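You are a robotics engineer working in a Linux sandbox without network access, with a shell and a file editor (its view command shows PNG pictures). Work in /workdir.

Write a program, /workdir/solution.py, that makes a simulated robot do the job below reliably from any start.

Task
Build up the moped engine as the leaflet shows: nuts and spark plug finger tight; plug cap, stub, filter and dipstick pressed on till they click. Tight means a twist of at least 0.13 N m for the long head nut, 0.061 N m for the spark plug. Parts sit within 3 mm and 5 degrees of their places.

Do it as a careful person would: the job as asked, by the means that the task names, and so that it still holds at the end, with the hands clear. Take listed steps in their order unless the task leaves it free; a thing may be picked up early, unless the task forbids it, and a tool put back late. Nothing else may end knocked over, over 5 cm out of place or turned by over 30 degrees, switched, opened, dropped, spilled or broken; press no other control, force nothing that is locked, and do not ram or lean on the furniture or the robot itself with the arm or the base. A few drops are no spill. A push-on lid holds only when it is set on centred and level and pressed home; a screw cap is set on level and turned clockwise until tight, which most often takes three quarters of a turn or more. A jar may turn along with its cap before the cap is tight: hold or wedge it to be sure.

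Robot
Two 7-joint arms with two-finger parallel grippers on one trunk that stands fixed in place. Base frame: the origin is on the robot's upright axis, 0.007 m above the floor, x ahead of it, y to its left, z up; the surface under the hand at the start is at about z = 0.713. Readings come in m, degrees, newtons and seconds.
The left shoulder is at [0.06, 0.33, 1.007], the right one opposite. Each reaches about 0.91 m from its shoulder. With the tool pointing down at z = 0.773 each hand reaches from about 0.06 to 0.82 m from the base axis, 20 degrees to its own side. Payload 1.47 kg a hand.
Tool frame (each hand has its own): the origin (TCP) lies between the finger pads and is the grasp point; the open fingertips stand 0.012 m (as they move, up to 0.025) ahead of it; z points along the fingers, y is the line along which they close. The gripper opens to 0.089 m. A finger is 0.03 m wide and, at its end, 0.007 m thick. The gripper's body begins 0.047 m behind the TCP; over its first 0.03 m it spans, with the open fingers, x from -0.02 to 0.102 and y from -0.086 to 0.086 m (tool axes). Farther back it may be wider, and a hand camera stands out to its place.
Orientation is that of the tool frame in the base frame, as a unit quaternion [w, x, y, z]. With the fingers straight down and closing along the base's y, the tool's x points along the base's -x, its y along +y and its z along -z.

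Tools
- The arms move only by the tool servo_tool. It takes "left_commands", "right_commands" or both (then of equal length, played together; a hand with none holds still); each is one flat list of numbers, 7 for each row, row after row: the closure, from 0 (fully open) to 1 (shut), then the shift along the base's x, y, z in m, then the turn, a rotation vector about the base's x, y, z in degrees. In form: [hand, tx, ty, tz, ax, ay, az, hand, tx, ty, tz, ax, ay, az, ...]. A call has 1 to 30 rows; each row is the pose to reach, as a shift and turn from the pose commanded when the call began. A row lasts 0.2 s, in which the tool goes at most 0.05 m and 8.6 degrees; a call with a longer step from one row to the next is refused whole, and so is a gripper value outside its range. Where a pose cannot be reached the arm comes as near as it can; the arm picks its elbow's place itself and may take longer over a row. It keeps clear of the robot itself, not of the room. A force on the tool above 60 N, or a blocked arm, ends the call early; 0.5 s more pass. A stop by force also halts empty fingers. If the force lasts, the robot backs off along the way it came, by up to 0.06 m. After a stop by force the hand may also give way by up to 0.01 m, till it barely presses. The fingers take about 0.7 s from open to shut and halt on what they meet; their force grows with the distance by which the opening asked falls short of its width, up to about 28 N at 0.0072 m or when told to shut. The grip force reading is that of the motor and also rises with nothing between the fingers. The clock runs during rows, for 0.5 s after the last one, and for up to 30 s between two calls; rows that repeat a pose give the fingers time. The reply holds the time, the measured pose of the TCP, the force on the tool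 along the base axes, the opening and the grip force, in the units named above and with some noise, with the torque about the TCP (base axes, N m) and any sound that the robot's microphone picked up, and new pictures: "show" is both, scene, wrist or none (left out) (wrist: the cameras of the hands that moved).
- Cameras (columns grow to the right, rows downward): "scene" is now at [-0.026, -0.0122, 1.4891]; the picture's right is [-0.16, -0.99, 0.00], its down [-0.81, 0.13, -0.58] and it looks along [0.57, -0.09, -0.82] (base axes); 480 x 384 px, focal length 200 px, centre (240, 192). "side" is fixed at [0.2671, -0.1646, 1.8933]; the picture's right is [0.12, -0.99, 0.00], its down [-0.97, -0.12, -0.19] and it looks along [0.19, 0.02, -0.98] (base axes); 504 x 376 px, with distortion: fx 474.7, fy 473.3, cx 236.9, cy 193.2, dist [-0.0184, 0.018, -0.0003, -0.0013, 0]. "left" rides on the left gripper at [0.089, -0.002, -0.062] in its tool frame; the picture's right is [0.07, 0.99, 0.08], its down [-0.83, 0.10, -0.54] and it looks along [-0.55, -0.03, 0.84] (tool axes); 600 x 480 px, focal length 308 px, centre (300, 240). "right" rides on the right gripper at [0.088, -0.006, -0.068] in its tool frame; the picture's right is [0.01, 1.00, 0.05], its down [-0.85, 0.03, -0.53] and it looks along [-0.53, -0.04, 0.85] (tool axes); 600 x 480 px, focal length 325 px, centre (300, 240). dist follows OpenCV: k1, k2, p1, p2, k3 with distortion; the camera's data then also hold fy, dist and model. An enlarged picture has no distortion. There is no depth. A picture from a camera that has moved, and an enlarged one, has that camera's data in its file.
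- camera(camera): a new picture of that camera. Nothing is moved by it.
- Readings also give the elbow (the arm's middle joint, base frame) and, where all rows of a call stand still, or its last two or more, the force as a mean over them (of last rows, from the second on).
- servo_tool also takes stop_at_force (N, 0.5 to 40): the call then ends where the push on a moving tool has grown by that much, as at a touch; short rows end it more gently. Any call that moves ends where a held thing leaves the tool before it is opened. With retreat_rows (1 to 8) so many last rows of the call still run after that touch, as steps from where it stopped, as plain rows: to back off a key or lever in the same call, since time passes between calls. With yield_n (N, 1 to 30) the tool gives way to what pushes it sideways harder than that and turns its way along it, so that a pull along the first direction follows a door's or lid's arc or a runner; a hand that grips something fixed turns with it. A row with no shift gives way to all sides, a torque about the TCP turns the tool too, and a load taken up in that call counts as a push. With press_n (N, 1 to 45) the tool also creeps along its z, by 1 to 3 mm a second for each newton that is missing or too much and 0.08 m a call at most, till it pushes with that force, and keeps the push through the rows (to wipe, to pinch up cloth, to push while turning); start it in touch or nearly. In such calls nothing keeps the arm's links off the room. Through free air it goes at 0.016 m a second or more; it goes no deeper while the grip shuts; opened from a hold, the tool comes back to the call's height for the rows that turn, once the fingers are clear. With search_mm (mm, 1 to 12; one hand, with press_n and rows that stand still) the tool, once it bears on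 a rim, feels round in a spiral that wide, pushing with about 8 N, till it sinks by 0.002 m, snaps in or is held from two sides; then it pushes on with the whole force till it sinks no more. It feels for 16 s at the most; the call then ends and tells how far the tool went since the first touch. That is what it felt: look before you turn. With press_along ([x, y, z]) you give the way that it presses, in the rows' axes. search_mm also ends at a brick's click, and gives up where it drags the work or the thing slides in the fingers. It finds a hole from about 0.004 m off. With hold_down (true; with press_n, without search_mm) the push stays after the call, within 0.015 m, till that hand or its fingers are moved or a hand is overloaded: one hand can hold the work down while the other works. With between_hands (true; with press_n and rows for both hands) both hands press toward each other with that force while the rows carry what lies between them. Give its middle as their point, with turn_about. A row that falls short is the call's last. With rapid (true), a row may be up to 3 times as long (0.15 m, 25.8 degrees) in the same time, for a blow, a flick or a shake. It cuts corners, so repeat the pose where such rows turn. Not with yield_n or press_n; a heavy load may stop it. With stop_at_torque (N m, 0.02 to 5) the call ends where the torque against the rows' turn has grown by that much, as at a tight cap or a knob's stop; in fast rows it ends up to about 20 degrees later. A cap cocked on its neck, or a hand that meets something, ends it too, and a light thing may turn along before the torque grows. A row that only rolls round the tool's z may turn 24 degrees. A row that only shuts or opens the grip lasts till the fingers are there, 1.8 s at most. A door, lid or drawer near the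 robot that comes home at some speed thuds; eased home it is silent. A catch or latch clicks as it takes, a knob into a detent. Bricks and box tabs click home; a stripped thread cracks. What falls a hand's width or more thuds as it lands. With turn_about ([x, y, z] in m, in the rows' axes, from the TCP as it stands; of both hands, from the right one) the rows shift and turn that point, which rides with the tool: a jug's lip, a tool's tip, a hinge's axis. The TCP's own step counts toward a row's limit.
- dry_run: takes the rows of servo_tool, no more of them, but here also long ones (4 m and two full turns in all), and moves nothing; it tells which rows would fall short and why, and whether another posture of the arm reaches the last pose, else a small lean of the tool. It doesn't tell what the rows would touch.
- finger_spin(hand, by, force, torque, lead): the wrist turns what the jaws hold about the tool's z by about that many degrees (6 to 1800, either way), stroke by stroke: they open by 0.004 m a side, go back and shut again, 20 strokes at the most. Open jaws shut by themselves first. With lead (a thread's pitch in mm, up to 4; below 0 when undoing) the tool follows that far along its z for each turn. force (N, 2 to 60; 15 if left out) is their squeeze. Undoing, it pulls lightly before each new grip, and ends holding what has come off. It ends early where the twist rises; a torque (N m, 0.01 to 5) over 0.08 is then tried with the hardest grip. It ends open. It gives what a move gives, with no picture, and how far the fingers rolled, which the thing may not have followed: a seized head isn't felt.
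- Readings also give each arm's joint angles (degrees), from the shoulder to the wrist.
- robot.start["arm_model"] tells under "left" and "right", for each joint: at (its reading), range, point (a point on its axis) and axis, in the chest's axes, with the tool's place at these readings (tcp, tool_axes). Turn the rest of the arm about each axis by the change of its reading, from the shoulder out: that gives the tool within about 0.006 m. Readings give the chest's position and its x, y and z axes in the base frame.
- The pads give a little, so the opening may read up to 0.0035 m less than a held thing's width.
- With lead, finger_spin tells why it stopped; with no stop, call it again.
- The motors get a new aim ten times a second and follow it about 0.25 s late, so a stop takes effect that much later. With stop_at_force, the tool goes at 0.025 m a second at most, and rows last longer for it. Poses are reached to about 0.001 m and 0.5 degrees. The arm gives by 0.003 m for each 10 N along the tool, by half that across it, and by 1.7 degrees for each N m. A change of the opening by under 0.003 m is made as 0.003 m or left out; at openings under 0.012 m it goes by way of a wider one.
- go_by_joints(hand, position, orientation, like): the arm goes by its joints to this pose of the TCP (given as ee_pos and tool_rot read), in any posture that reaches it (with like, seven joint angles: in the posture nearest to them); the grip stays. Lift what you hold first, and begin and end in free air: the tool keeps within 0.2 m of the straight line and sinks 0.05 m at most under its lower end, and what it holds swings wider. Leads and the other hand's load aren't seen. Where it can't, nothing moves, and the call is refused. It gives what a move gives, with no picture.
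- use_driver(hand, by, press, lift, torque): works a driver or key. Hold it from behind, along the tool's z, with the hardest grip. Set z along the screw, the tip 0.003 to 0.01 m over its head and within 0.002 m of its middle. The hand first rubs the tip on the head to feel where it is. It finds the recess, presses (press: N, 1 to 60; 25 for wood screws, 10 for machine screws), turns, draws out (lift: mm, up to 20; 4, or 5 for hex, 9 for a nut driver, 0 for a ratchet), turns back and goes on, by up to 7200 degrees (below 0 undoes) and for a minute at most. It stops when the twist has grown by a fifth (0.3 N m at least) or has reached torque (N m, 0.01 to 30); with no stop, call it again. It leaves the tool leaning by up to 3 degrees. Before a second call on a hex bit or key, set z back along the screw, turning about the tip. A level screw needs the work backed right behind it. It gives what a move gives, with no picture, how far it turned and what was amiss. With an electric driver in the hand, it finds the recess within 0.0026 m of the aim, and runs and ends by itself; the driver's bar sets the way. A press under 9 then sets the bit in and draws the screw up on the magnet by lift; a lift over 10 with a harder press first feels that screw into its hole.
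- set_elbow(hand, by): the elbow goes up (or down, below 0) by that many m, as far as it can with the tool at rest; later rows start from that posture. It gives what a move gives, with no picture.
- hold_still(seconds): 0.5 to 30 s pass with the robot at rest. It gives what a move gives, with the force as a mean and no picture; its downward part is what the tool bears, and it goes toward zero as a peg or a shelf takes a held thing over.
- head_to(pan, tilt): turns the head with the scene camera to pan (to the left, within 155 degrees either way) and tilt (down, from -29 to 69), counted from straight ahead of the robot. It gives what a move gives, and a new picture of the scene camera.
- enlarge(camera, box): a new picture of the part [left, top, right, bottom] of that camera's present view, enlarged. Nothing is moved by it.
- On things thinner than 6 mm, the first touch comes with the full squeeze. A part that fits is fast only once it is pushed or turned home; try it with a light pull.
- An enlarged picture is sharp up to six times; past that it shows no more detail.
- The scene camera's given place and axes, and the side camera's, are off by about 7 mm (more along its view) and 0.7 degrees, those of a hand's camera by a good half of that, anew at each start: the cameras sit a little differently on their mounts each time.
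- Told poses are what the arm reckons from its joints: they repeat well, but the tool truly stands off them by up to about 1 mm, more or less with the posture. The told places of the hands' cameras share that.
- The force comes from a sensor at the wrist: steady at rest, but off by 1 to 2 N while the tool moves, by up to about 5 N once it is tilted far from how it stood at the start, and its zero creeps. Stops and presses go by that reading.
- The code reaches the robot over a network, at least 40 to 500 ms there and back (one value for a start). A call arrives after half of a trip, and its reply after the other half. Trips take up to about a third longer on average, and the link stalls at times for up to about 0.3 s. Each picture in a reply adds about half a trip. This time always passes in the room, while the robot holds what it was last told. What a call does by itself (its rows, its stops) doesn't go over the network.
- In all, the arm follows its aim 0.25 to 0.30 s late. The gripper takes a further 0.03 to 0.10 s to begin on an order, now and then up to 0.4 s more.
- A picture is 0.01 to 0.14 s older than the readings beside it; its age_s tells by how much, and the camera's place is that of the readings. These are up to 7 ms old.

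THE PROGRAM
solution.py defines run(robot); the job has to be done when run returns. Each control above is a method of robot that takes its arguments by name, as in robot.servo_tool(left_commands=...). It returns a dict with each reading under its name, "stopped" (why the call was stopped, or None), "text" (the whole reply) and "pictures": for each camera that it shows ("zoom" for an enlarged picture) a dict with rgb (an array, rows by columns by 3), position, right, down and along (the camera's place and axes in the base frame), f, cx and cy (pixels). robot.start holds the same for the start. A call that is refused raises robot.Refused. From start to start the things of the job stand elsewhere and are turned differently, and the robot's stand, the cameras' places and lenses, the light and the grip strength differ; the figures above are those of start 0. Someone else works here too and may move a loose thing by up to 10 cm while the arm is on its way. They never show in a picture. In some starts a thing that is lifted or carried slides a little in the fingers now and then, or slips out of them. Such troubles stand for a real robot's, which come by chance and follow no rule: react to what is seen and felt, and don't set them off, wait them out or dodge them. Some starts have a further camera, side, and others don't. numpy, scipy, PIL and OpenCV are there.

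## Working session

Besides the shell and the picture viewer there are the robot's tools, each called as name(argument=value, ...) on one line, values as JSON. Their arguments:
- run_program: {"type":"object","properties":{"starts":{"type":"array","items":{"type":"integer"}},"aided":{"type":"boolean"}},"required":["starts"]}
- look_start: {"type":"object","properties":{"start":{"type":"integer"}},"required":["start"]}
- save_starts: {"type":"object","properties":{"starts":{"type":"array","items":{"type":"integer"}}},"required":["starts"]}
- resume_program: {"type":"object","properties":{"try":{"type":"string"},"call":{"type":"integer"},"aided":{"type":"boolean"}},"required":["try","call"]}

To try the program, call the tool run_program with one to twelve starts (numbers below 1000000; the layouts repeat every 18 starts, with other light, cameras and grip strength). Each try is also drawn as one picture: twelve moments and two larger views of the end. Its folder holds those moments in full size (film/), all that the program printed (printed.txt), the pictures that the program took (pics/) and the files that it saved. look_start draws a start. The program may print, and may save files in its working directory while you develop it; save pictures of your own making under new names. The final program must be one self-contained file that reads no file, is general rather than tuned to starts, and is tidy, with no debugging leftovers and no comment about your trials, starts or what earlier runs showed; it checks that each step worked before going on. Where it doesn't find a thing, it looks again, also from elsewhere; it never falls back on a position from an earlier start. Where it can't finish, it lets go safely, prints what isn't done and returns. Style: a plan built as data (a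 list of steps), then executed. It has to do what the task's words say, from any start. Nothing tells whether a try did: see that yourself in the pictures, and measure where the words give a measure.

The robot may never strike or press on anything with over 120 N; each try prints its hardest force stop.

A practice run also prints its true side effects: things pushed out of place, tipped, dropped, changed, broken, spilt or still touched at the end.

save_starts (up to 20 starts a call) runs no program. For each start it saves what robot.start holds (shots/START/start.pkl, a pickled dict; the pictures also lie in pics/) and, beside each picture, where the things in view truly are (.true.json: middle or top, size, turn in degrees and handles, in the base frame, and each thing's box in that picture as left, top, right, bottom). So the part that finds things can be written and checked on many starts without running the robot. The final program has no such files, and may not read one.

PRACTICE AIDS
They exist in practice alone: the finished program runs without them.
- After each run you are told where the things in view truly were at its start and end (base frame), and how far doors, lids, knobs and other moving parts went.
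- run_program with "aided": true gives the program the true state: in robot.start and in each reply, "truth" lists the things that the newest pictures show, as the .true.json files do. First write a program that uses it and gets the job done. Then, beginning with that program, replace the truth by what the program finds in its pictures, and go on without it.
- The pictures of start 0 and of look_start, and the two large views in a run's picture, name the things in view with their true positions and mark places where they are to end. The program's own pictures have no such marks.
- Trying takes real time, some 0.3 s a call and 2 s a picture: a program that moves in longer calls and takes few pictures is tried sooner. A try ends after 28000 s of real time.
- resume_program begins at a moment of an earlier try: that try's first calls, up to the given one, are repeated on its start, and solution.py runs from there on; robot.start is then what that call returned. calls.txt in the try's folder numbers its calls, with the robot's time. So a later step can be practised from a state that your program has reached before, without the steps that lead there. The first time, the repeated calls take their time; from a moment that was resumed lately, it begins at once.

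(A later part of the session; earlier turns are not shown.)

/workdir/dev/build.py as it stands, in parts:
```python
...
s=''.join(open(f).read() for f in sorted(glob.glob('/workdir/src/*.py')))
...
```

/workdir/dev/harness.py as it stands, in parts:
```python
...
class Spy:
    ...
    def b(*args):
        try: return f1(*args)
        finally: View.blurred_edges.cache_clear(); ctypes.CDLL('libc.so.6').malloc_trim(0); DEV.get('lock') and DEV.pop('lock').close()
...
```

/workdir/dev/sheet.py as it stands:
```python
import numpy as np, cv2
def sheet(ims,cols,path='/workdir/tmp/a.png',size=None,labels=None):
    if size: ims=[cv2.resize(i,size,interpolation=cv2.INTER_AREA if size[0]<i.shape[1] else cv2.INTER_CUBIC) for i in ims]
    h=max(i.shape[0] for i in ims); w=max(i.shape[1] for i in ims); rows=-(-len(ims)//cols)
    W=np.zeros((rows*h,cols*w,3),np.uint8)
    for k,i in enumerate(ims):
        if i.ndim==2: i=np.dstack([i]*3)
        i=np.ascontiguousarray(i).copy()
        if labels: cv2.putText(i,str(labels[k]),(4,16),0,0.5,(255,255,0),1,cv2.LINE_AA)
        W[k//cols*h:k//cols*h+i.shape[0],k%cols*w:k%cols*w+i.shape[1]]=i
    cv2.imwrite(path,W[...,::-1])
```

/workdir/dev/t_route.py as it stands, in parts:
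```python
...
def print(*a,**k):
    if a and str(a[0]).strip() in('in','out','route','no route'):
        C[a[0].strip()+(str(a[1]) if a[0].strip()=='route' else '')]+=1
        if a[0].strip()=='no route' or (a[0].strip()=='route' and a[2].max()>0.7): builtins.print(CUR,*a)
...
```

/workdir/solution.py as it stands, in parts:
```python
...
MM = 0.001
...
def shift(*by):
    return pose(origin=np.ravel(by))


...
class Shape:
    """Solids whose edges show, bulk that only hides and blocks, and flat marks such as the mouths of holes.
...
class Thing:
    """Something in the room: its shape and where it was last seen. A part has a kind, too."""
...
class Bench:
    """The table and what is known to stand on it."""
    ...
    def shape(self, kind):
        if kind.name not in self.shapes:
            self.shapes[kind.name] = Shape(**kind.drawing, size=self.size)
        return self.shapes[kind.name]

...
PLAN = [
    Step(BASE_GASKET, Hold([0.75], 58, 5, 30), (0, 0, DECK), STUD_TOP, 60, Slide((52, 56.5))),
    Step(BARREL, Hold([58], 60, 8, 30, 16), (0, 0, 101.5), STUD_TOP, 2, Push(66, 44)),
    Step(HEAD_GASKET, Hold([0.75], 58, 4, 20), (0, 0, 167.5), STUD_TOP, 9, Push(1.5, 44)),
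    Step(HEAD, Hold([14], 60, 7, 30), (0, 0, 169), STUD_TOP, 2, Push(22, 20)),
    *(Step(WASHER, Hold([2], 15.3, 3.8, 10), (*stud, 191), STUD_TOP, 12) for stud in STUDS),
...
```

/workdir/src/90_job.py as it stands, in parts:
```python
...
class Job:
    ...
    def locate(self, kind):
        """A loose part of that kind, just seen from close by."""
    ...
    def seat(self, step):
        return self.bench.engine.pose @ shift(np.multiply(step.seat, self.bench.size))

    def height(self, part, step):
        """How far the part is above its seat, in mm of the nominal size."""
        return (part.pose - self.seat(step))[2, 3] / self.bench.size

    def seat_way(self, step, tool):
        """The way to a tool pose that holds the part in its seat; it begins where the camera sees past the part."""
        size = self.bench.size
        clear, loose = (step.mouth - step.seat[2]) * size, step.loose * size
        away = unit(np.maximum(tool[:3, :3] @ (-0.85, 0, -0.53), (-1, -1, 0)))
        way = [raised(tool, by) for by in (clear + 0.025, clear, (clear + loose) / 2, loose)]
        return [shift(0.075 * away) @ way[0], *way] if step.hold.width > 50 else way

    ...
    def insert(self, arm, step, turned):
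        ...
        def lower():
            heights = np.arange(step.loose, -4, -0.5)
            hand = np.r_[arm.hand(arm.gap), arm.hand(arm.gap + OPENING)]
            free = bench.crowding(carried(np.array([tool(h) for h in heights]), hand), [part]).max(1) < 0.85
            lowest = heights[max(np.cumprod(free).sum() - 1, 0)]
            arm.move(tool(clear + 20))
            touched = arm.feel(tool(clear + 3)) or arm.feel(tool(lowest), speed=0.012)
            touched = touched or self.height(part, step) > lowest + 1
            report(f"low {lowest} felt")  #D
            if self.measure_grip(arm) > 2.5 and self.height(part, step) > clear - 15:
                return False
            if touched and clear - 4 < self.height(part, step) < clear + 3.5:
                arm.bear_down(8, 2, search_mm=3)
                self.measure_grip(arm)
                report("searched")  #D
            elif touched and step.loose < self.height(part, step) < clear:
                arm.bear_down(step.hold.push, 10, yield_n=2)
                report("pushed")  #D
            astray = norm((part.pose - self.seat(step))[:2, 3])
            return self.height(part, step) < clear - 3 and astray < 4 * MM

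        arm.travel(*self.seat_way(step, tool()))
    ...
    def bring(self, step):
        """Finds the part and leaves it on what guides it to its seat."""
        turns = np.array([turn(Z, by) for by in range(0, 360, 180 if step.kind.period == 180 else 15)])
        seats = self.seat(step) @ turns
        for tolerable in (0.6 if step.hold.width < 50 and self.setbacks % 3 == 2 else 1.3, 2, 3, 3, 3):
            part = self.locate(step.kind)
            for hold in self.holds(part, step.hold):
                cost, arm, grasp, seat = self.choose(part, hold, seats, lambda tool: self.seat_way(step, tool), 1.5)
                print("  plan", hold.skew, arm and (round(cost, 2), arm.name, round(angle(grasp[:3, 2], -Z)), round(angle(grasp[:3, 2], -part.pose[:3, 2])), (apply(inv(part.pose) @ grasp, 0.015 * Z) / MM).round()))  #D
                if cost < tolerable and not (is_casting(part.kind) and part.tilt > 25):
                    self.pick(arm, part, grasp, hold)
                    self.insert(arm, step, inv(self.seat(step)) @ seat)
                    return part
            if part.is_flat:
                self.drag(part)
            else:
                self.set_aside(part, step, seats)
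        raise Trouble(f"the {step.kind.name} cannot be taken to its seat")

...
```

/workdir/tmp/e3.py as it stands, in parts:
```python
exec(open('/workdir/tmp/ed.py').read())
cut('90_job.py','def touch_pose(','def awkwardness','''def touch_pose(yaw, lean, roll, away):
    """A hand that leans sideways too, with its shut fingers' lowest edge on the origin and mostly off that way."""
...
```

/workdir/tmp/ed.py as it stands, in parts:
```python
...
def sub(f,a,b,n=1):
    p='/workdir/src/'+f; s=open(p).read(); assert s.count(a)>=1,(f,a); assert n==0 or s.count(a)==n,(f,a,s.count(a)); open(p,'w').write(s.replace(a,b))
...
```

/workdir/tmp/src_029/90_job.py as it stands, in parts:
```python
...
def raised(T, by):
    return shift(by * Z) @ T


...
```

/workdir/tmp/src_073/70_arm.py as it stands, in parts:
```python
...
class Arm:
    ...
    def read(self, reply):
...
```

run_program(starts=[172,181,182,183,184,185,186,187,188,189,190,191])

```text
start 172: the program ran to its end; ended at 2117 s after 730 calls; force stops 0; side effects: none; picture: runs/074_start172/film.png
truly, at the start (base frame, m): base gasket middle [0.442, 0.165, 0.736], turned -48.0 degrees; finned cylinder barrel middle [0.7, 0.463, 0.75], turned -159.0 degrees; copper head gasket middle [0.418, 0.268, 0.736], turned -90.0 degrees; cylinder head middle [0.665, 0.283, 0.734], turned 6.0 degrees; thick washer middle [0.475, -0.198, 0.736], turned 66.0 degrees; thick washer middle [0.477, -0.241, 0.736], turned -101.0 degrees; thick washer middle [0.48, -0.284, 0.736], turned -104.0 degrees; thick washer middle [0.48, -0.328, 0.736], turned 106.0 degrees; long head nut middle [0.458, 0.076, 0.725], turned 89.0 degrees; long head nut middle [0.544, -0.104, 0.725], turned -151.0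 degrees; long head nut middle [0.72, 0.093, 0.725], turned 18.0 degrees; long head nut middle [0.777, -0.373, 0.725], turned -97.0 degrees; spark plug middle [0.738, -0.182, 0.727], turned 88.0 degrees; spark plug cap middle [0.531, -0.292, 0.729], turned 141.0 degrees; intake stub middle [0.77, -0.091, 0.733], turned -79.0 degrees; air filter middle [0.483, -0.033, 0.741], turned -37.0 degrees
truly, at the end (base frame, m): base gasket middle [0.629, 0.032, 0.814], turned -85.0 degrees; finned cylinder barrel middle [0.628, 0.032, 0.846], turned 95.0 degrees; copper head gasket middle [0.628, 0.033, 0.877], turned -85.0 degrees; cylinder head middle [0.629, 0.032, 0.893], turned -85.0 degrees; thick washer middle [0.605, 0.053, 0.901], turned 57.0 degrees; thick washer middle [0.651, 0.012, 0.901], turned -106.0 degrees; thick washer middle [0.647, 0.058, 0.901], turned -118.0 degrees; thick washer middle [0.61, 0.009, 0.901], turned 92.0 degrees; long head nut middle [0.647, 0.057, 0.915], turned -91.0 degrees; long head nut middle [0.651, 0.012, 0.915], turned -75.0 degrees; long head nut middle [0.606, 0.053, 0.915], turned -17.0 degrees; long head nut middle [0.61, 0.009, 0.915], turned -20.0 degrees; spark plug middle [0.629, 0.032, 0.919], turned -62.0 degrees; spark plug cap middle [0.629, 0.032, 0.953], turned -145.0 degrees; intake stub middle [0.635, -0.048, 0.808], turned -35.0 degrees; air filter middle [0.635, -0.048, 0.835], turned -110.0 degrees
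Setback: the head nut does not go on.
The engine is built up.

start 181: the program ran to its end; ended at 2115 s after 787 calls; force stops 0; side effects: none; picture: runs/074_start181/film.png
truly, at the start (base frame, m): base gasket middle [0.307, 0.076, 0.733], turned 108.0 degrees; finned cylinder barrel middle [0.43, 0.151, 0.749], turned -53.0 degrees; copper head gasket middle [0.307, 0.188, 0.733], turned 70.0 degrees; cylinder head middle [0.513, 0.287, 0.732], turned 152.0 degrees; thick washer middle [0.271, -0.205, 0.734], turned -57.0 degrees; thick washer middle [0.275, -0.253, 0.734], turned 84.0 degrees; thick washer middle [0.278, -0.3, 0.734], turned -103.0 degrees; thick washer middle [0.282, -0.348, 0.734], turned -70.0 degrees; long head nut middle [0.561, -0.231, 0.722], turned 142.0 degrees; long head nut middle [0.314, -0.019, 0.722], turned 25.0 degrees; long head nut middle [0.605, -0.21, 0.722], turned 96.0 degrees; long head nut middle [0.537, -0.176, 0.722], turned -124.0 degrees; spark plug middle [0.574, -0.009, 0.724], turned 72.0 degrees; spark plug cap middle [0.55, 0.094, 0.726], turned -102.0 degrees; intake stub middle [0.244, -0.037, 0.73], turned 101.0 degrees; air filter middle [0.581, -0.101, 0.739], turned 18.0 degrees
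truly, at the end (base frame, m): base gasket middle [0.428, 0.035, 0.82], turned 91.0 degrees; finned cylinder barrel middle [0.428, 0.034, 0.855], turned -89.0 degrees; copper head gasket middle [0.427, 0.034, 0.89], turned 90.0 degrees; cylinder head middle [0.427, 0.034, 0.908], turned 90.0 degrees; thick washer middle [0.451, 0.009, 0.916], turned -20.0 degrees; thick washer middle [0.404, 0.059, 0.916], turned 96.0 degrees; thick washer middle [0.405, 0.009, 0.916], turned 24.0 degrees; thick washer middle [0.45, 0.059, 0.916], turned 80.0 degrees; long head nut middle [0.405, 0.008, 0.932], turned 137.0 degrees; long head nut middle [0.451, 0.009, 0.932], turned -157.0 degrees; long head nut middle [0.45, 0.059, 0.932], turned 121.0 degrees; long head nut middle [0.404, 0.058, 0.932], turned 69.0 degrees; spark plug middle [0.427, 0.034, 0.936], turned 109.0 degrees; spark plug cap middle [0.427, 0.034, 0.974], turned 67.0 degrees; intake stub middle [0.429, -0.056, 0.813], turned 52.0 degrees; air filter middle [0.429, -0.056, 0.843], turned 32.0 degrees
Setback: the head nut slipped out.
The engine is built up.

start 182: the program ran to its end; ended at 1896 s after 678 calls; force stops 0; side effects: none; picture: runs/074_start182/film.png
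truly, at the start (base frame, m): base gasket middle [0.346, 0.353, 0.741], turned 95.0 degrees; finned cylinder barrel middle [0.322, 0.095, 0.758], turned 178.0 degrees; copper head gasket middle [0.321, 0.255, 0.741], turned 69.0 degrees; cylinder head middle [0.532, 0.339, 0.741], turned 13.0 degrees; thick washer middle [0.304, -0.113, 0.743], turned 89.0 degrees; thick washer middle [0.297, -0.159, 0.743], turned 83.0 degrees; thick washer middle [0.291, -0.204, 0.743], turned 65.0 degrees; long head nut middle [0.297, 0.005, 0.731], turned 103.0 degrees; long head nut middle [0.586, -0.325, 0.731], turned -122.0 degrees; long head nut middle [0.509, -0.122, 0.731], turned 58.0 degrees; long head nut middle [0.302, -0.347, 0.731], turned 58.0 degrees; spark plug middle [0.238, -0.109, 0.733], turned -16.0 degrees; spark plug cap middle [0.591, -0.071, 0.735], turned -176.0 degrees; intake stub middle [0.612, -0.261, 0.739], turned -129.0 degrees; air filter middle [0.637, 0.09, 0.748], turned -55.0 degrees; oil dipstick middle [0.354, -0.256, 0.735], turned 53.0 degrees
truly, at the end (base frame, m): base gasket middle [0.484, 0.117, 0.826], turned -96.0 degrees; finned cylinder barrel middle [0.484, 0.117, 0.86], turned -96.0 degrees; copper head gasket middle [0.483, 0.117, 0.895], turned 82.0 degrees; cylinder head middle [0.483, 0.118, 0.911], turned -98.0 degrees; thick washer middle [0.502, 0.091, 0.92], turned 123.0 degrees; thick washer middle [0.463, 0.144, 0.92], turned 101.0 degrees; thick washer middle [0.507, 0.139, 0.919], turned 117.0 degrees; thick washer middle [0.458, 0.096, 0.92], turned 160.0 degrees; long head nut middle [0.458, 0.096, 0.935], turned -88.0 degrees; long head nut middle [0.508, 0.14, 0.935], turned -5.0 degrees; long head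 nut middle [0.463, 0.144, 0.935], turned -26.0 degrees; long head nut middle [0.503, 0.091, 0.935], turned -98.0 degrees; spark plug middle [0.483, 0.118, 0.939], turned 32.0 degrees; spark plug cap middle [0.483, 0.118, 0.976], turned 55.0 degrees; intake stub middle [0.474, 0.031, 0.82], turned -151.0 degrees; air filter middle [0.474, 0.031, 0.849], turned -86.0 degrees
The engine is built up.

start 183: the program ran to its end; ended at 1938 s after 702 calls; force stops 0; side effects: none; picture: runs/074_start183/film.png
truly, at the start (base frame, m): base gasket middle [0.287, 0.458, 0.73], turned 93.0 degrees; finned cylinder barrel middle [0.439, 0.485, 0.748], turned 66.0 degrees; copper head gasket middle [0.311, 0.35, 0.73], turned -78.0 degrees; cylinder head middle [0.55, 0.489, 0.731], turned -174.0 degrees; thick washer middle [0.354, -0.11, 0.733], turned 106.0 degrees; thick washer middle [0.358, -0.155, 0.733], turned -90.0 degrees; thick washer middle [0.365, -0.201, 0.733], turned -71.0 degrees; thick washer middle [0.369, -0.248, 0.733], turned 78.0 degrees; long head nut middle [0.599, 0.206, 0.721], turned 38.0 degrees; long head nut middle [0.744, -0.059, 0.721], turned 135.0 degrees; long head nut middle [0.34, 0.037, 0.721], turned -45.0 degrees; long head nut middle [0.296, 0.246, 0.721], turned -44.0 degrees; spark plug middle [0.259, -0.035, 0.723], turned -126.0 degrees; spark plug cap middle [0.523, -0.012, 0.725], turned -153.0 degrees; intake stub middle [0.629, -0.073, 0.729], turned 24.0 degrees; air filter middle [0.569, 0.077, 0.738], turned -65.0 degrees
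truly, at the end (base frame, m): base gasket middle [0.468, 0.226, 0.817], turned 92.0 degrees; finned cylinder barrel middle [0.467, 0.225, 0.851], turned 92.0 degrees; copper head gasket middle [0.467, 0.225, 0.885], turned 92.0 degrees; cylinder head middle [0.466, 0.225, 0.902], turned 92.0 degrees; thick washer middle [0.49, 0.202, 0.91], turned -178.0 degrees; thick washer middle [0.488, 0.251, 0.91], turned -41.0 degrees; thick washer middle [0.445, 0.2, 0.91], turned 7.0 degrees; thick washer middle [0.444, 0.249, 0.91], turned 103.0 degrees; long head nut middle [0.444, 0.249, 0.926], turned 160.0 degrees; long head nut middle [0.491, 0.202, 0.926], turned -171.0 degrees; long head nut middle [0.446, 0.2, 0.926], turned -160.0 degrees; long head nut middle [0.489, 0.251, 0.926], turned -57.0 degrees; spark plug middle [0.466, 0.225, 0.929], turned -96.0 degrees; spark plug cap middle [0.466, 0.225, 0.967], turned -88.0 degrees; intake stub middle [0.47, 0.138, 0.81], turned 45.0 degrees; air filter middle [0.47, 0.138, 0.839], turned -117.0 degrees
Setback: the fingers did not get the cylinder head.
The engine is built up.

start 184: the program ran to its end; ended at 2424 s after 731 calls; force stops 0; side effects: none; picture: runs/074_start184/film.png
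truly, at the start (base frame, m): base gasket middle [0.452, -0.048, 0.735], turned 82.0 degrees; finned cylinder barrel middle [0.459, 0.064, 0.75], turned -119.0 degrees; copper head gasket middle [0.451, -0.157, 0.735], turned -81.0 degrees; cylinder head middle [0.648, 0.425, 0.734], turned -110.0 degrees; thick washer middle [0.445, 0.316, 0.736], turned 94.0 degrees; thick washer middle [0.436, 0.274, 0.736], turned 98.0 degrees; thick washer middle [0.427, 0.233, 0.736], turned -94.0 degrees; thick washer middle [0.42, 0.189, 0.736], turned 63.0 degrees; long head nut middle [0.728, -0.098, 0.725], turned -142.0 degrees; long head nut middle [0.525, -0.163, 0.725], turned -88.0 degrees; long head nut middle [0.667, -0.348, 0.725], turned 21.0 degrees; long head nut middle [0.745, -0.185, 0.725], turned -55.0 degrees; spark plug middle [0.459, -0.328, 0.727], turned 135.0 degrees; spark plug cap middle [0.586, -0.323, 0.729], turned -174.0 degrees; intake stub middle [0.666, -0.138, 0.733], turned 69.0 degrees; air filter middle [0.705, 0.111, 0.741], turned -93.0 degrees
truly, at the end (base frame, m): base gasket middle [0.595, 0.103, 0.814], turned 96.0 degrees; finned cylinder barrel middle [0.595, 0.104, 0.845], turned -84.0 degrees; copper head gasket middle [0.594, 0.104, 0.877], turned -84.0 degrees; cylinder head middle [0.594, 0.104, 0.892], turned -84.0 degrees; thick washer middle [0.617, 0.083, 0.9], turned 120.0 degrees; thick washer middle [0.572, 0.124, 0.9], turned 155.0 degrees; thick washer middle [0.576, 0.079, 0.9], turned -24.0 degrees; thick washer middle [0.612, 0.129, 0.9], turned 134.0 degrees; long head nut middle [0.571, 0.124, 0.914], turned 64.0 degrees; long head nut middle [0.617, 0.083, 0.914], turned -26.0 degrees; long head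 nut middle [0.612, 0.128, 0.914], turned 73.0 degrees; long head nut middle [0.576, 0.079, 0.914], turned -15.0 degrees; spark plug middle [0.594, 0.104, 0.918], turned -153.0 degrees; spark plug cap middle [0.594, 0.104, 0.952], turned -162.0 degrees; intake stub middle [0.602, 0.024, 0.808], turned 63.0 degrees; air filter middle [0.602, 0.024, 0.835], turned 93.0 degrees
Setback: the fingers did not get the cylinder barrel.
The engine is built up.

start 185: the program ran to its end; ended at 1880 s after 695 calls; force stops 0; side effects: none; picture: runs/074_start185/film.png
truly, at the start (base frame, m): base gasket middle [0.325, 0.4, 0.734], turned -88.0 degrees; finned cylinder barrel middle [0.525, 0.297, 0.749], turned 117.0 degrees; copper head gasket middle [0.353, 0.303, 0.734], turned -76.0 degrees; cylinder head middle [0.55, 0.458, 0.733], turned -18.0 degrees; thick washer middle [0.38, -0.114, 0.734], turned 121.0 degrees; thick washer middle [0.379, -0.157, 0.734], turned -90.0 degrees; thick washer middle [0.378, -0.201, 0.734], turned -82.0 degrees; thick washer middle [0.377, -0.244, 0.734], turned 70.0 degrees; long head nut middle [0.329, 0.162, 0.724], turned -172.0 degrees; long head nut middle [0.318, -0.007, 0.724], turned -134.0 degrees; long head nut middle [0.43, -0.276, 0.724], turned 137.0 degrees; long head nut middle [0.313, -0.203, 0.724], turned 50.0 degrees; spark plug middle [0.365, 0.063, 0.725], turned -144.0 degrees; spark plug cap middle [0.464, -0.314, 0.727], turned -8.0 degrees; intake stub middle [0.559, -0.33, 0.731], turned -89.0 degrees; air filter middle [0.6, 0.04, 0.739], turned 58.0 degrees
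truly, at the end (base frame, m): base gasket middle [0.491, 0.165, 0.813], turned 94.0 degrees; finned cylinder barrel middle [0.49, 0.166, 0.845], turned 94.0 degrees; copper head gasket middle [0.491, 0.166, 0.876], turned -86.0 degrees; cylinder head middle [0.49, 0.166, 0.892], turned -86.0 degrees; thick washer middle [0.471, 0.141, 0.9], turned -170.0 degrees; thick washer middle [0.512, 0.143, 0.9], turned -94.0 degrees; thick washer middle [0.468, 0.187, 0.9], turned 142.0 degrees; thick washer middle [0.51, 0.189, 0.9], turned 130.0 degrees; long head nut middle [0.512, 0.144, 0.914], turned 89.0 degrees; long head nut middle [0.468, 0.187, 0.914], turned -20.0 degrees; long head nut middle [0.471, 0.141, 0.914], turned -66.0 degrees; spark plug middle [0.49, 0.166, 0.918], turned 17.0 degrees; spark plug cap middle [0.49, 0.166, 0.953], turned -89.0 degrees; intake stub middle [0.495, 0.084, 0.807], turned -129.0 degrees; air filter middle [0.495, 0.084, 0.834], turned -23.0 degrees; oil dipstick middle [0.499, 0.033, 0.797], turned -57.0 degrees
Setback: the cylinder head has been moved.
The engine is built up.

start 186: the program ran to its end; ended at 1927 s after 656 calls; force stops 0; side effects: none; picture: runs/074_start186/film.png
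truly, at the start (base frame, m): base gasket middle [0.409, 0.309, 0.73], turned -71.0 degrees; finned cylinder barrel middle [0.361, 0.17, 0.748], turned 145.0 degrees; copper head gasket middle [0.386, 0.417, 0.73], turned 114.0 degrees; cylinder head middle [0.547, 0.326, 0.73], turned -109.0 degrees; thick washer middle [0.341, -0.02, 0.732], turned 70.0 degrees; thick washer middle [0.333, -0.065, 0.732], turned -117.0 degrees; thick washer middle [0.32, -0.11, 0.732], turned 63.0 degrees; thick washer middle [0.31, -0.157, 0.732], turned -105.0 degrees; long head nut middle [0.408, -0.158, 0.721], turned -26.0 degrees; long head nut middle [0.399, 0.016, 0.721], turned -127.0 degrees; long head nut middle [0.604, 0.037, 0.721], turned 3.0 degrees; long head nut middle [0.586, -0.059, 0.721], turned -63.0 degrees; spark plug middle [0.649, 0.122, 0.722], turned 84.0 degrees; spark plug cap middle [0.566, -0.351, 0.724], turned 99.0 degrees; intake stub middle [0.345, 0.055, 0.729], turned -118.0 degrees; air filter middle [0.674, -0.23, 0.737], turned -112.0 degrees
truly, at the end (base frame, m): base gasket middle [0.504, 0.127, 0.817], turned -92.0 degrees; finned cylinder barrel middle [0.503, 0.127, 0.852], turned 88.0 degrees; copper head gasket middle [0.503, 0.127, 0.886], turned 88.0 degrees; cylinder head middle [0.503, 0.127, 0.903], turned -92.0 degrees; thick washer middle [0.526, 0.152, 0.912], turned 113.0 degrees; thick washer middle [0.479, 0.103, 0.912], turned 9.0 degrees; thick washer middle [0.525, 0.103, 0.912], turned 106.0 degrees; thick washer middle [0.481, 0.152, 0.912], turned 60.0 degrees; long head nut middle [0.48, 0.104, 0.927], turned -28.0 degrees; long head nut middle [0.526, 0.152, 0.927], turned -74.0 degrees; long head nut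 middle [0.525, 0.103, 0.927], turned 96.0 degrees; long head nut middle [0.481, 0.153, 0.927], turned -40.0 degrees; spark plug middle [0.503, 0.127, 0.931], turned -165.0 degrees; spark plug cap middle [0.503, 0.127, 0.969], turned -78.0 degrees; intake stub middle [0.5, 0.04, 0.811], turned -164.0 degrees; air filter middle [0.5, 0.04, 0.84], turned -63.0 degrees
The engine is built up.

start 187: the program ran to its end; ended at 2448 s after 1168 calls; force stops 0; side effects: none; picture: runs/074_start187/film.png
truly, at the start (base frame, m): base gasket middle [0.468, 0.23, 0.745], turned -87.0 degrees; finned cylinder barrel middle [0.69, 0.031, 0.763], turned -176.0 degrees; copper head gasket middle [0.475, 0.121, 0.745], turned -87.0 degrees; cylinder head middle [0.697, 0.196, 0.745], turned -115.0 degrees; thick washer middle [0.457, -0.168, 0.747], turned -90.0 degrees; thick washer middle [0.456, -0.215, 0.747], turned -90.0 degrees; thick washer middle [0.456, -0.263, 0.747], turned -90.0 degrees; thick washer middle [0.456, -0.31, 0.747], turned -90.0 degrees; long head nut middle [0.741, -0.345, 0.735], turned -143.0 degrees; long head nut middle [0.444, -0.103, 0.735], turned 160.0 degrees; long head nut middle [0.398, -0.072, 0.735], turned 152.0 degrees; long head nut middle [0.495, -0.109, 0.735], turned -60.0 degrees; spark plug middle [0.646, -0.273, 0.737], turned -51.0 degrees; spark plug cap middle [0.483, -0.001, 0.739], turned 43.0 degrees; intake stub middle [0.432, -0.532, 0.744], turned -79.0 degrees; air filter middle [0.584, -0.527, 0.752], turned -124.0 degrees
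truly, at the end (base frame, m): base gasket middle [0.577, -0.026, 0.832], turned -89.0 degrees; finned cylinder barrel middle [0.576, -0.026, 0.867], turned 91.0 degrees; copper head gasket middle [0.576, -0.026, 0.902], turned -89.0 degrees; cylinder head middle [0.576, -0.026, 0.919], turned 91.0 degrees; thick washer middle [0.554, -0.051, 0.927], turned -75.0 degrees; thick washer middle [0.552, -0.001, 0.927], turned -117.0 degrees; thick washer middle [0.599, -0.05, 0.927], turned 142.0 degrees; thick washer middle [0.598, 0.0, 0.927], turned -129.0 degrees; long head nut middle [0.572, 0.163, 0.735], turned -44.0 degrees; long head nut middle [0.552, -0.002, 0.949], turned -116.0 degrees; long head nut middle [0.398, -0.072, 0.735], turned 152.0 degrees; long head nut middle [0.495, -0.109, 0.735], turned -60.0 degrees; spark plug middle [0.646, -0.273, 0.737], turned -51.0 degrees; spark plug cap middle [0.483, -0.001, 0.739], turned 43.0 degrees; intake stub middle [0.432, -0.532, 0.744], turned -79.0 degrees; air filter middle [0.584, -0.527, 0.752], turned -124.0 degrees
Setback: the fingers did not get the cylinder head.
Setback: the right arm stopped in row 6 (right hand): the force on the tool changed by as much as was asked; the commanded pose now lies on the row's line, as far along as the tool got.
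Setback: the head nut slipped out.
Setback: the head nut does not go on.
Setback: the head nut does not go on.
Setback: the head nut does not go on.
Setback: the head nut does not go on.
Setback: the head nut does not go on.
Setback: the head nut does not go on.
Setback: the head nut does not go on.
Setback: the head nut slipped out.
Setback: the head nut does not go on.
Setback: the head nut does not go on.
Stopped: the head nut does not go on. Not done: head nut, head nut, head nut, head nut, spark plug, plug cap, intake stub, dipstick, air filter.

start 188: the program ran to its end; ended at 2235 s after 707 calls; force stops 0; side effects: none; picture: runs/074_start188/film.png
truly, at the start (base frame, m): base gasket middle [0.41, 0.363, 0.739], turned -96.0 degrees; finned cylinder barrel middle [0.523, 0.327, 0.756], turned 93.0 degrees; copper head gasket middle [0.414, 0.248, 0.739], turned 87.0 degrees; cylinder head middle [0.688, 0.414, 0.739], turned -91.0 degrees; thick washer middle [0.455, -0.105, 0.741], turned -122.0 degrees; thick washer middle [0.434, -0.148, 0.741], turned -111.0 degrees; thick washer middle [0.411, -0.188, 0.741], turned -119.0 degrees; thick washer middle [0.39, -0.231, 0.741], turned -129.0 degrees; long head nut middle [0.594, -0.147, 0.729], turned 135.0 degrees; long head nut middle [0.614, -0.208, 0.729], turned -72.0 degrees; long head nut middle [0.403, -0.031, 0.729], turned 80.0 degrees; long head nut middle [0.355, -0.168, 0.729], turned -156.0 degrees; spark plug middle [0.341, 0.187, 0.731], turned 35.0 degrees; spark plug cap middle [0.651, 0.033, 0.733], turned -31.0 degrees; intake stub middle [0.345, 0.048, 0.737], turned 53.0 degrees; air filter middle [0.605, -0.067, 0.746], turned -120.0 degrees
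truly, at the end (base frame, m): base gasket middle [0.538, 0.131, 0.826], turned -88.0 degrees; finned cylinder barrel middle [0.538, 0.13, 0.86], turned 92.0 degrees; copper head gasket middle [0.538, 0.13, 0.895], turned 92.0 degrees; cylinder head middle [0.539, 0.13, 0.912], turned -88.0 degrees; thick washer middle [0.559, 0.156, 0.92], turned -49.0 degrees; thick washer middle [0.516, 0.104, 0.92], turned -64.0 degrees; thick washer middle [0.514, 0.153, 0.92], turned 105.0 degrees; thick washer middle [0.561, 0.106, 0.92], turned -85.0 degrees; long head nut middle [0.515, 0.105, 0.936], turned 71.0 degrees; long head nut middle [0.559, 0.156, 0.936], turned 88.0 degrees; long head nut middle [0.56, 0.106, 0.936], turned 63.0 degrees; long head nut middle [0.514, 0.154, 0.936], turned 95.0 degrees; spark plug middle [0.539, 0.13, 0.94], turned 53.0 degrees; spark plug cap middle [0.539, 0.13, 0.978], turned 61.0 degrees; intake stub middle [0.54, 0.042, 0.819], turned 53.0 degrees; air filter middle [0.54, 0.042, 0.849], turned -101.0 degrees
Setback: the spark plug is not home.
The engine is built up.

start 189: the program ran to its end; ended at 2276 s after 789 calls; force stops 0; side effects: none; picture: runs/074_start189/film.png
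truly, at the start (base frame, m): base gasket middle [0.493, -0.323, 0.743], turned 100.0 degrees; finned cylinder barrel middle [0.472, 0.03, 0.758], turned -175.0 degrees; copper head gasket middle [0.467, -0.219, 0.743], turned -80.0 degrees; cylinder head middle [0.723, 0.374, 0.741], turned -146.0 degrees; thick washer middle [0.587, 0.368, 0.743], turned 53.0 degrees; thick washer middle [0.565, 0.326, 0.743], turned 40.0 degrees; thick washer middle [0.542, 0.285, 0.743], turned 63.0 degrees; thick washer middle [0.521, 0.245, 0.743], turned -114.0 degrees; long head nut middle [0.76, -0.297, 0.732], turned -63.0 degrees; long head nut middle [0.571, -0.408, 0.732], turned 64.0 degrees; long head nut middle [0.433, -0.454, 0.732], turned 154.0 degrees; long head nut middle [0.73, -0.485, 0.732], turned 46.0 degrees; spark plug middle [0.441, -0.129, 0.734], turned -9.0 degrees; spark plug cap middle [0.724, -0.363, 0.735], turned 16.0 degrees; intake stub middle [0.451, -0.05, 0.74], turned -164.0 degrees; air filter middle [0.655, -0.264, 0.748], turned 157.0 degrees
truly, at the end (base frame, m): base gasket middle [0.632, 0.008, 0.826], turned -96.0 degrees; finned cylinder barrel middle [0.633, 0.008, 0.859], turned -97.0 degrees; copper head gasket middle [0.632, 0.009, 0.893], turned -97.0 degrees; cylinder head middle [0.633, 0.009, 0.91], turned 83.0 degrees; thick washer middle [0.607, -0.013, 0.918], turned 82.0 degrees; thick washer middle [0.651, -0.018, 0.918], turned 35.0 degrees; thick washer middle [0.656, 0.029, 0.918], turned 99.0 degrees; thick washer middle [0.612, 0.035, 0.918], turned -88.0 degrees; long head nut middle [0.613, 0.035, 0.933], turned -169.0 degrees; long head nut middle [0.656, 0.03, 0.933], turned -130.0 degrees; long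 head nut middle [0.607, -0.013, 0.933], turned 67.0 degrees; long head nut middle [0.651, -0.018, 0.933], turned 74.0 degrees; spark plug middle [0.633, 0.009, 0.937], turned -45.0 degrees; spark plug cap middle [0.633, 0.009, 0.974], turned -96.0 degrees; intake stub middle [0.622, -0.077, 0.82], turned 74.0 degrees; air filter middle [0.622, -0.077, 0.848], turned 177.0 degrees
The engine is built up.

start 190: the program ran to its end; ended at 2082 s after 678 calls; force stops 0; side effects: none; picture: runs/074_start190/film.png
truly, at the start (base frame, m): base gasket middle [0.442, 0.165, 0.736], turned -48.0 degrees; finned cylinder barrel middle [0.7, 0.463, 0.75], turned -159.0 degrees; copper head gasket middle [0.418, 0.268, 0.736], turned -90.0 degrees; cylinder head middle [0.665, 0.283, 0.734], turned 6.0 degrees; thick washer middle [0.475, -0.198, 0.736], turned 66.0 degrees; thick washer middle [0.477, -0.241, 0.736], turned -101.0 degrees; thick washer middle [0.48, -0.284, 0.736], turned -104.0 degrees; thick washer middle [0.48, -0.328, 0.736], turned 106.0 degrees; long head nut middle [0.458, 0.076, 0.725], turned 89.0 degrees; long head nut middle [0.544, -0.104, 0.725], turned -151.0 degrees; long head nut middle [0.72, 0.093, 0.725], turned 18.0 degrees; long head nut middle [0.777, -0.373, 0.725], turned -97.0 degrees; spark plug middle [0.738, -0.182, 0.727], turned 88.0 degrees; spark plug cap middle [0.531, -0.292, 0.729], turned 141.0 degrees; intake stub middle [0.77, -0.091, 0.733], turned -79.0 degrees; air filter middle [0.483, -0.033, 0.741], turned -37.0 degrees
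truly, at the end (base frame, m): base gasket middle [0.629, 0.033, 0.814], turned 95.0 degrees; finned cylinder barrel middle [0.629, 0.033, 0.846], turned 95.0 degrees; copper head gasket middle [0.629, 0.032, 0.877], turned -85.0 degrees; cylinder head middle [0.629, 0.032, 0.893], turned -85.0 degrees; thick washer middle [0.605, 0.054, 0.901], turned 44.0 degrees; thick washer middle [0.65, 0.012, 0.901], turned -107.0 degrees; thick washer middle [0.646, 0.057, 0.901], turned -135.0 degrees; thick washer middle [0.609, 0.008, 0.901], turned 88.0 degrees; long head nut middle [0.651, 0.012, 0.915], turned -80.0 degrees; long head nut middle [0.647, 0.057, 0.915], turned 93.0 degrees; long head nut middle [0.606, 0.053, 0.915], turned 25.0 degrees; long head nut middle [0.61, 0.009, 0.915], turned -21.0 degrees; spark plug middle [0.629, 0.032, 0.919], turned -75.0 degrees; spark plug cap middle [0.629, 0.032, 0.953], turned -145.0 degrees; intake stub middle [0.635, -0.048, 0.808], turned -32.0 degrees; air filter middle [0.635, -0.048, 0.835], turned -79.0 degrees
Setback: the washer is not home.
Setback: the washer is not on its seat.
Setback: the washer is not on its seat.
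The engine is built up.

start 191: the program ran to its end; ended at 4903 s after 1815 calls; force stops 1, the hardest at 60 N; side effects: eng boot on the floor; picture: runs/074_start191/film.png
truly, at the start (base frame, m): base gasket middle [0.315, 0.262, 0.736], turned -76.0 degrees; finned cylinder barrel middle [0.44, 0.23, 0.75], turned 5.0 degrees; copper head gasket middle [0.34, 0.163, 0.736], turned -76.0 degrees; cylinder head middle [0.63, 0.399, 0.734], turned 56.0 degrees; thick washer middle [0.35, -0.221, 0.736], turned -93.0 degrees; thick washer middle [0.347, -0.265, 0.736], turned -93.0 degrees; thick washer middle [0.345, -0.309, 0.736], turned -93.0 degrees; thick washer middle [0.343, -0.352, 0.736], turned -93.0 degrees; long head nut middle [0.548, -0.328, 0.725], turned 106.0 degrees; long head nut middle [0.467, -0.341, 0.725], turned -52.0 degrees; long head nut middle [0.393, 0.039, 0.725], turned 100.0 degrees; long head nut middle [0.403, -0.03, 0.725], turned -63.0 degrees; spark plug middle [0.421, -0.211, 0.727], turned -120.0 degrees; spark plug cap middle [0.406, -0.105, 0.728], turned -125.0 degrees; intake stub middle [0.575, -0.415, 0.732], turned 88.0 degrees; air filter middle [0.649, -0.037, 0.741], turned -31.0 degrees
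truly, at the end (base frame, m): base gasket middle [0.503, 0.066, 0.815], turned -85.0 degrees; finned cylinder barrel middle [0.502, 0.065, 0.847], turned -84.0 degrees; copper head gasket middle [0.502, 0.065, 0.879], turned -84.0 degrees; cylinder head middle [0.503, 0.065, 0.895], turned 96.0 degrees; thick washer middle [0.483, 0.042, 0.903], turned -38.0 degrees; thick washer middle [0.526, 0.045, 0.903], turned -41.0 degrees; thick washer middle [0.521, 0.091, 0.903], turned -47.0 degrees; thick washer middle [0.479, 0.087, 0.903], turned -166.0 degrees; long head nut middle [0.525, 0.045, 0.917], turned 38.0 degrees; long head nut middle [0.483, 0.041, 0.917], turned 47.0 degrees; long head nut middle [0.479, 0.087, 0.917], turned -12.0 degrees; long head nut middle [0.521, 0.091, 0.917], turned 16.0 degrees; spark plug middle [0.503, 0.065, 0.921], turned 140.0 degrees; spark plug cap middle [0.244, -0.549, 0.008], turned 49.0 degrees; intake stub middle [0.575, -0.415, 0.732], turned 88.0 degrees; air filter middle [0.649, -0.037, 0.741], turned -31.0 degrees
Setback: the plug cap slipped out.
Setback: no plug cap is to be seen.
Setback: no plug cap is to be seen.
Setback: no plug cap is to be seen.
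Setback: the fingers did not get the plug cap.
Setback: no plug cap is to be seen.
Setback: the plug cap has been moved.
Setback: no plug cap is to be seen.
Setback: the plug cap has been moved.
Setback: the fingers did not get the plug cap.
Setback: the plug cap slipped out.
Setback: the fingers did not get the plug cap.
Stopped: the fingers did not get the plug cap. Not done: plug cap, intake stub, dipstick, air filter.
```

```bash
cd /workdir; grep -n hold_still runs/074_start187/calls.txt | head; grep -n -E 'hold_still|finger_spin' runs/074_start191/calls.txt | tr '\n' ';' | cut -c1-900; echo; ls runs/074_start187/pics | grep png | sort -n | awk -F_ '$1>330 && $1<760' | sed 's/.png//; s/_zoom/z/; s/_left/L/; s/_right/R/' | tr '\n' ' '
```

```text
369:369 795.4 s hold_still
896:896 1864.7 s hold_still
940:940 1982.1 s hold_still
341:341 821.0 s finger_spin;342:342 896.0 s finger_spin;374:374 1027.6 s finger_spin;375:375 1103.5 s finger_spin;416:416 1247.2 s finger_spin;417:417 1315.5 s finger_spin;418:418 1334.6 s finger_spin;452:452 1471.5 s finger_spin;453:453 1545.4 s finger_spin;491:491 1680.1 s finger_spin;492:492 1724.6 s finger_spin;513:513 1772.8 s hold_still;

333z 337z 345z 346z 350z 353z 357z 361z 370z 371z 376z 378z 380z 391z 396z 399z 404z 410z 419R 421R 423R 425R 427R 429R 432R 434R 439L 442L 444L 446L 448L 450L 452L 454L 461z 464z 468z 475z 478z 484z 490z 496z 505z 506z 509z 512z 513z 516z 519z 520z 523z 527z 528z 531z 534z 537z 543z 546z 550z 558z 559z 562z 565z 566z 569z 572z 573z 576z 579z 580z 583z 587z 590z 597z 600z 606z 620z 621z 624z 627z 628z 631z 634z 635z 638z 641z 642z 645z 648z 651z 660z 663z 666z 673z 675z 681z 684z 690z 699z 700z 703z 706z 707z 710z 713z 714z 717z 720z 721z 724z 727z 733z 741R 743R 745R 747R 749R 751R 753R 755R 759L 
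```

```bash
cd /workdir; sed -n 325,385p runs/074_start187/calls.txt | awk '{printf "%s:%s:%s ",$1,$2,substr($4,1,3)}'; python3 - <<'E'
exec(open('dev/sheet.py').read())
import glob
ks=[505,509,516,523,531,534,537,543,558,559,562,566]
ims=[cv2.imread(glob.glob(f'runs/074_start187/pics/{k:03d}_*.png')[0])[...,::-1] for k in ks]
sheet(ims,4,size=(330,264),labels=ks)
E
(OMP_NUM_THREADS=1 python3 -c "
exec(open('/workdir/dev/t_clean.py').read())
import shutil
os.makedirs('/workdir/shots/187',exist_ok=True)
" &)
```

```text
325:684.9:go_ 326:685.2:enl 327:687.3:enl 328:689.9:ser 329:691.6:ser 330:693.3:ser 331:693.6:enl 332:713.5:ser 333:713.8:enl 334:721.2:ser 335:721.5:enl 336:729.2:ser 337:730.4:ser 338:731.7:ser 339:732.7:ser 340:735.7:ser 341:738.5:go_ 342:740.3:go_ 343:742.5:go_ 344:743.6:ser 345:743.9:enl 346:746.4:go_ 347:748.1:go_ 348:750.9:go_ 349:752.1:ser 350:752.3:enl 351:757.4:go_ 352:758.4:ser 353:758.7:enl 354:761.2:go_ 355:762.9:go_ 356:765.1:go_ 357:766.2:ser 358:766.4:enl 359:779.4:go_ 360:781.0:go_ 361:782.4:ser 362:785.0:go_ 363:785.3:enl 364:787.6:ser 365:789.6:ser 366:790.9:ser 367:792.1:ser 368:794.1:ser 369:795.4:hol 370:797.0:ser 371:799.5:go_ 372:799.8:cam 373:802.0:go_ 374:802.3:cam 375:804.4:go_ 376:804.7:cam 377:807.7:go_ 378:807.9:cam 379:812.3:go_ 380:812.5:cam 381:815.0:go_ 382:815.2:cam 383:820.6:go_ 384:820.9:cam 385:822.8:go_ 
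```

View /workdir/tmp/a.png

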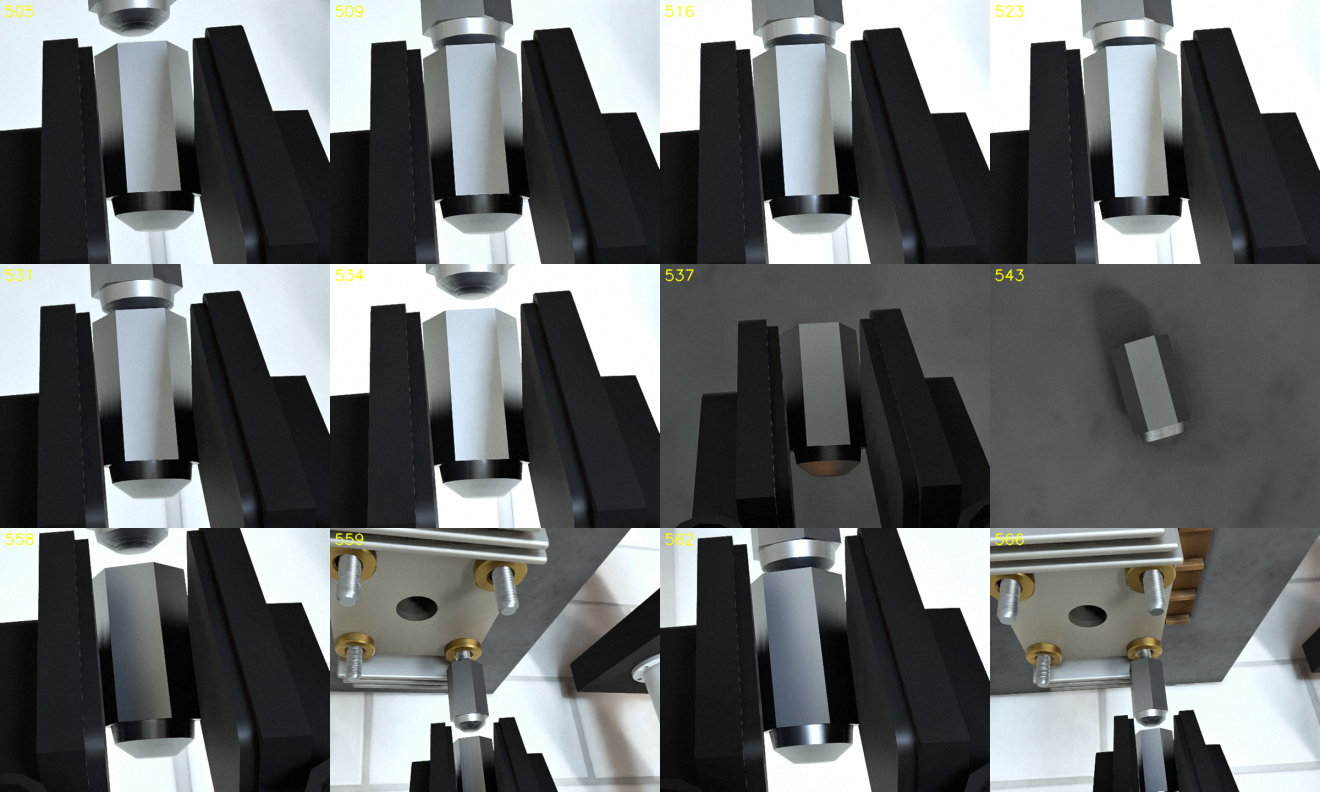

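save_starts(starts=[187])

```text
shots/187: start.pkl, pics/000_scene.true.json, pics/000_right.true.json, pics/000_left.true.json, pics/000_side.true.json
```

```bash
cd /workdir; python3 - <<'E'
exec(open('/workdir/tmp/ed.py').read())
sub('90_job.py','''    def seat_way(self, step, tool):''','''    def is_guided(self, part, step):
        """Whether the part is on what guides it to its seat."""
        astray = norm((part.pose - self.seat(step))[:2, 3])
        return self.height(part, step) < step.mouth - step.seat[2] - 3 and astray < 4 * MM

    def seat_way(self, step, tool):''',1)
sub('90_job.py','''            astray = norm((part.pose - self.seat(step))[:2, 3])
            return self.height(part, step) < clear - 3 and astray < 4 * MM
''','''            return self.is_guided(part, step)
''',1)
sub('90_job.py','''        """Finds the part and leaves it on what guides it to its seat."""''','''        """Finds the part and leaves it on what guides it to its seat. If it is there already, it may at first stay."""''',1)
sub('90_job.py','''            part = self.locate(step.kind)
''','''            part = self.locate(step.kind)
            if self.setbacks < 4 and part.tilt < 8 and self.is_guided(part, step):
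                return part
''',1)
E
python3 dev/build.py; grep -c '#D' solution.py; awk 'length>120' solution.py | wc -l
python3 - <<'E'
import solution as s, numpy as np
j=s.Job.__new__(s.Job); j.bench=b=s.Bench(); b.size=s.MM; b.engine=s.Thing(s.Shape(**s.ENGINE,size=s.MM),s.shift(.5,0,.72)); j.setbacks=1
step=s.PLAN[8]; p=s.Thing(b.shape(s.NUT),s.raised(j.seat(step),0.0062),s.NUT); j.locate=lambda k:p
print(j.bring(step) is p, j.is_guided(s.Thing(p.shape,s.shift(.4,.1,.72)),step), j.is_guided(s.Thing(p.shape,s.raised(j.seat(step),0.0125)),step))
E
diff tmp/clean_073.py solution.py; cp solution.py tmp/clean_075.py; rm -rf tmp/src_075 __pycache__; cp -r src tmp/src_075
```

```text
2207 lines 115814 bytes
0
0
True False False
1743a1744,1748
>     def is_guided(self, part, step):
>         """Whether the part is on what guides it to its seat."""
>         astray = norm((part.pose - self.seat(step))[:2, 3])
>         return self.height(part, step) < step.mouth - step.seat[2] - 3 and astray < 4 * MM
> 
1974,1975c1979
<             astray = norm((part.pose - self.seat(step))[:2, 3])
<             return self.height(part, step) < clear - 3 and astray < 4 * MM
---
>             return self.is_guided(part, step)
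1995c1999
<         """Finds the part and leaves it on what guides it to its seat."""
---
>         """Finds the part and leaves it on what guides it to its seat. If it is there already, it may at first stay."""
1999a2004,2005
>             if self.setbacks < 4 and part.tilt < 8 and self.is_guided(part, step):
>                 return part
```

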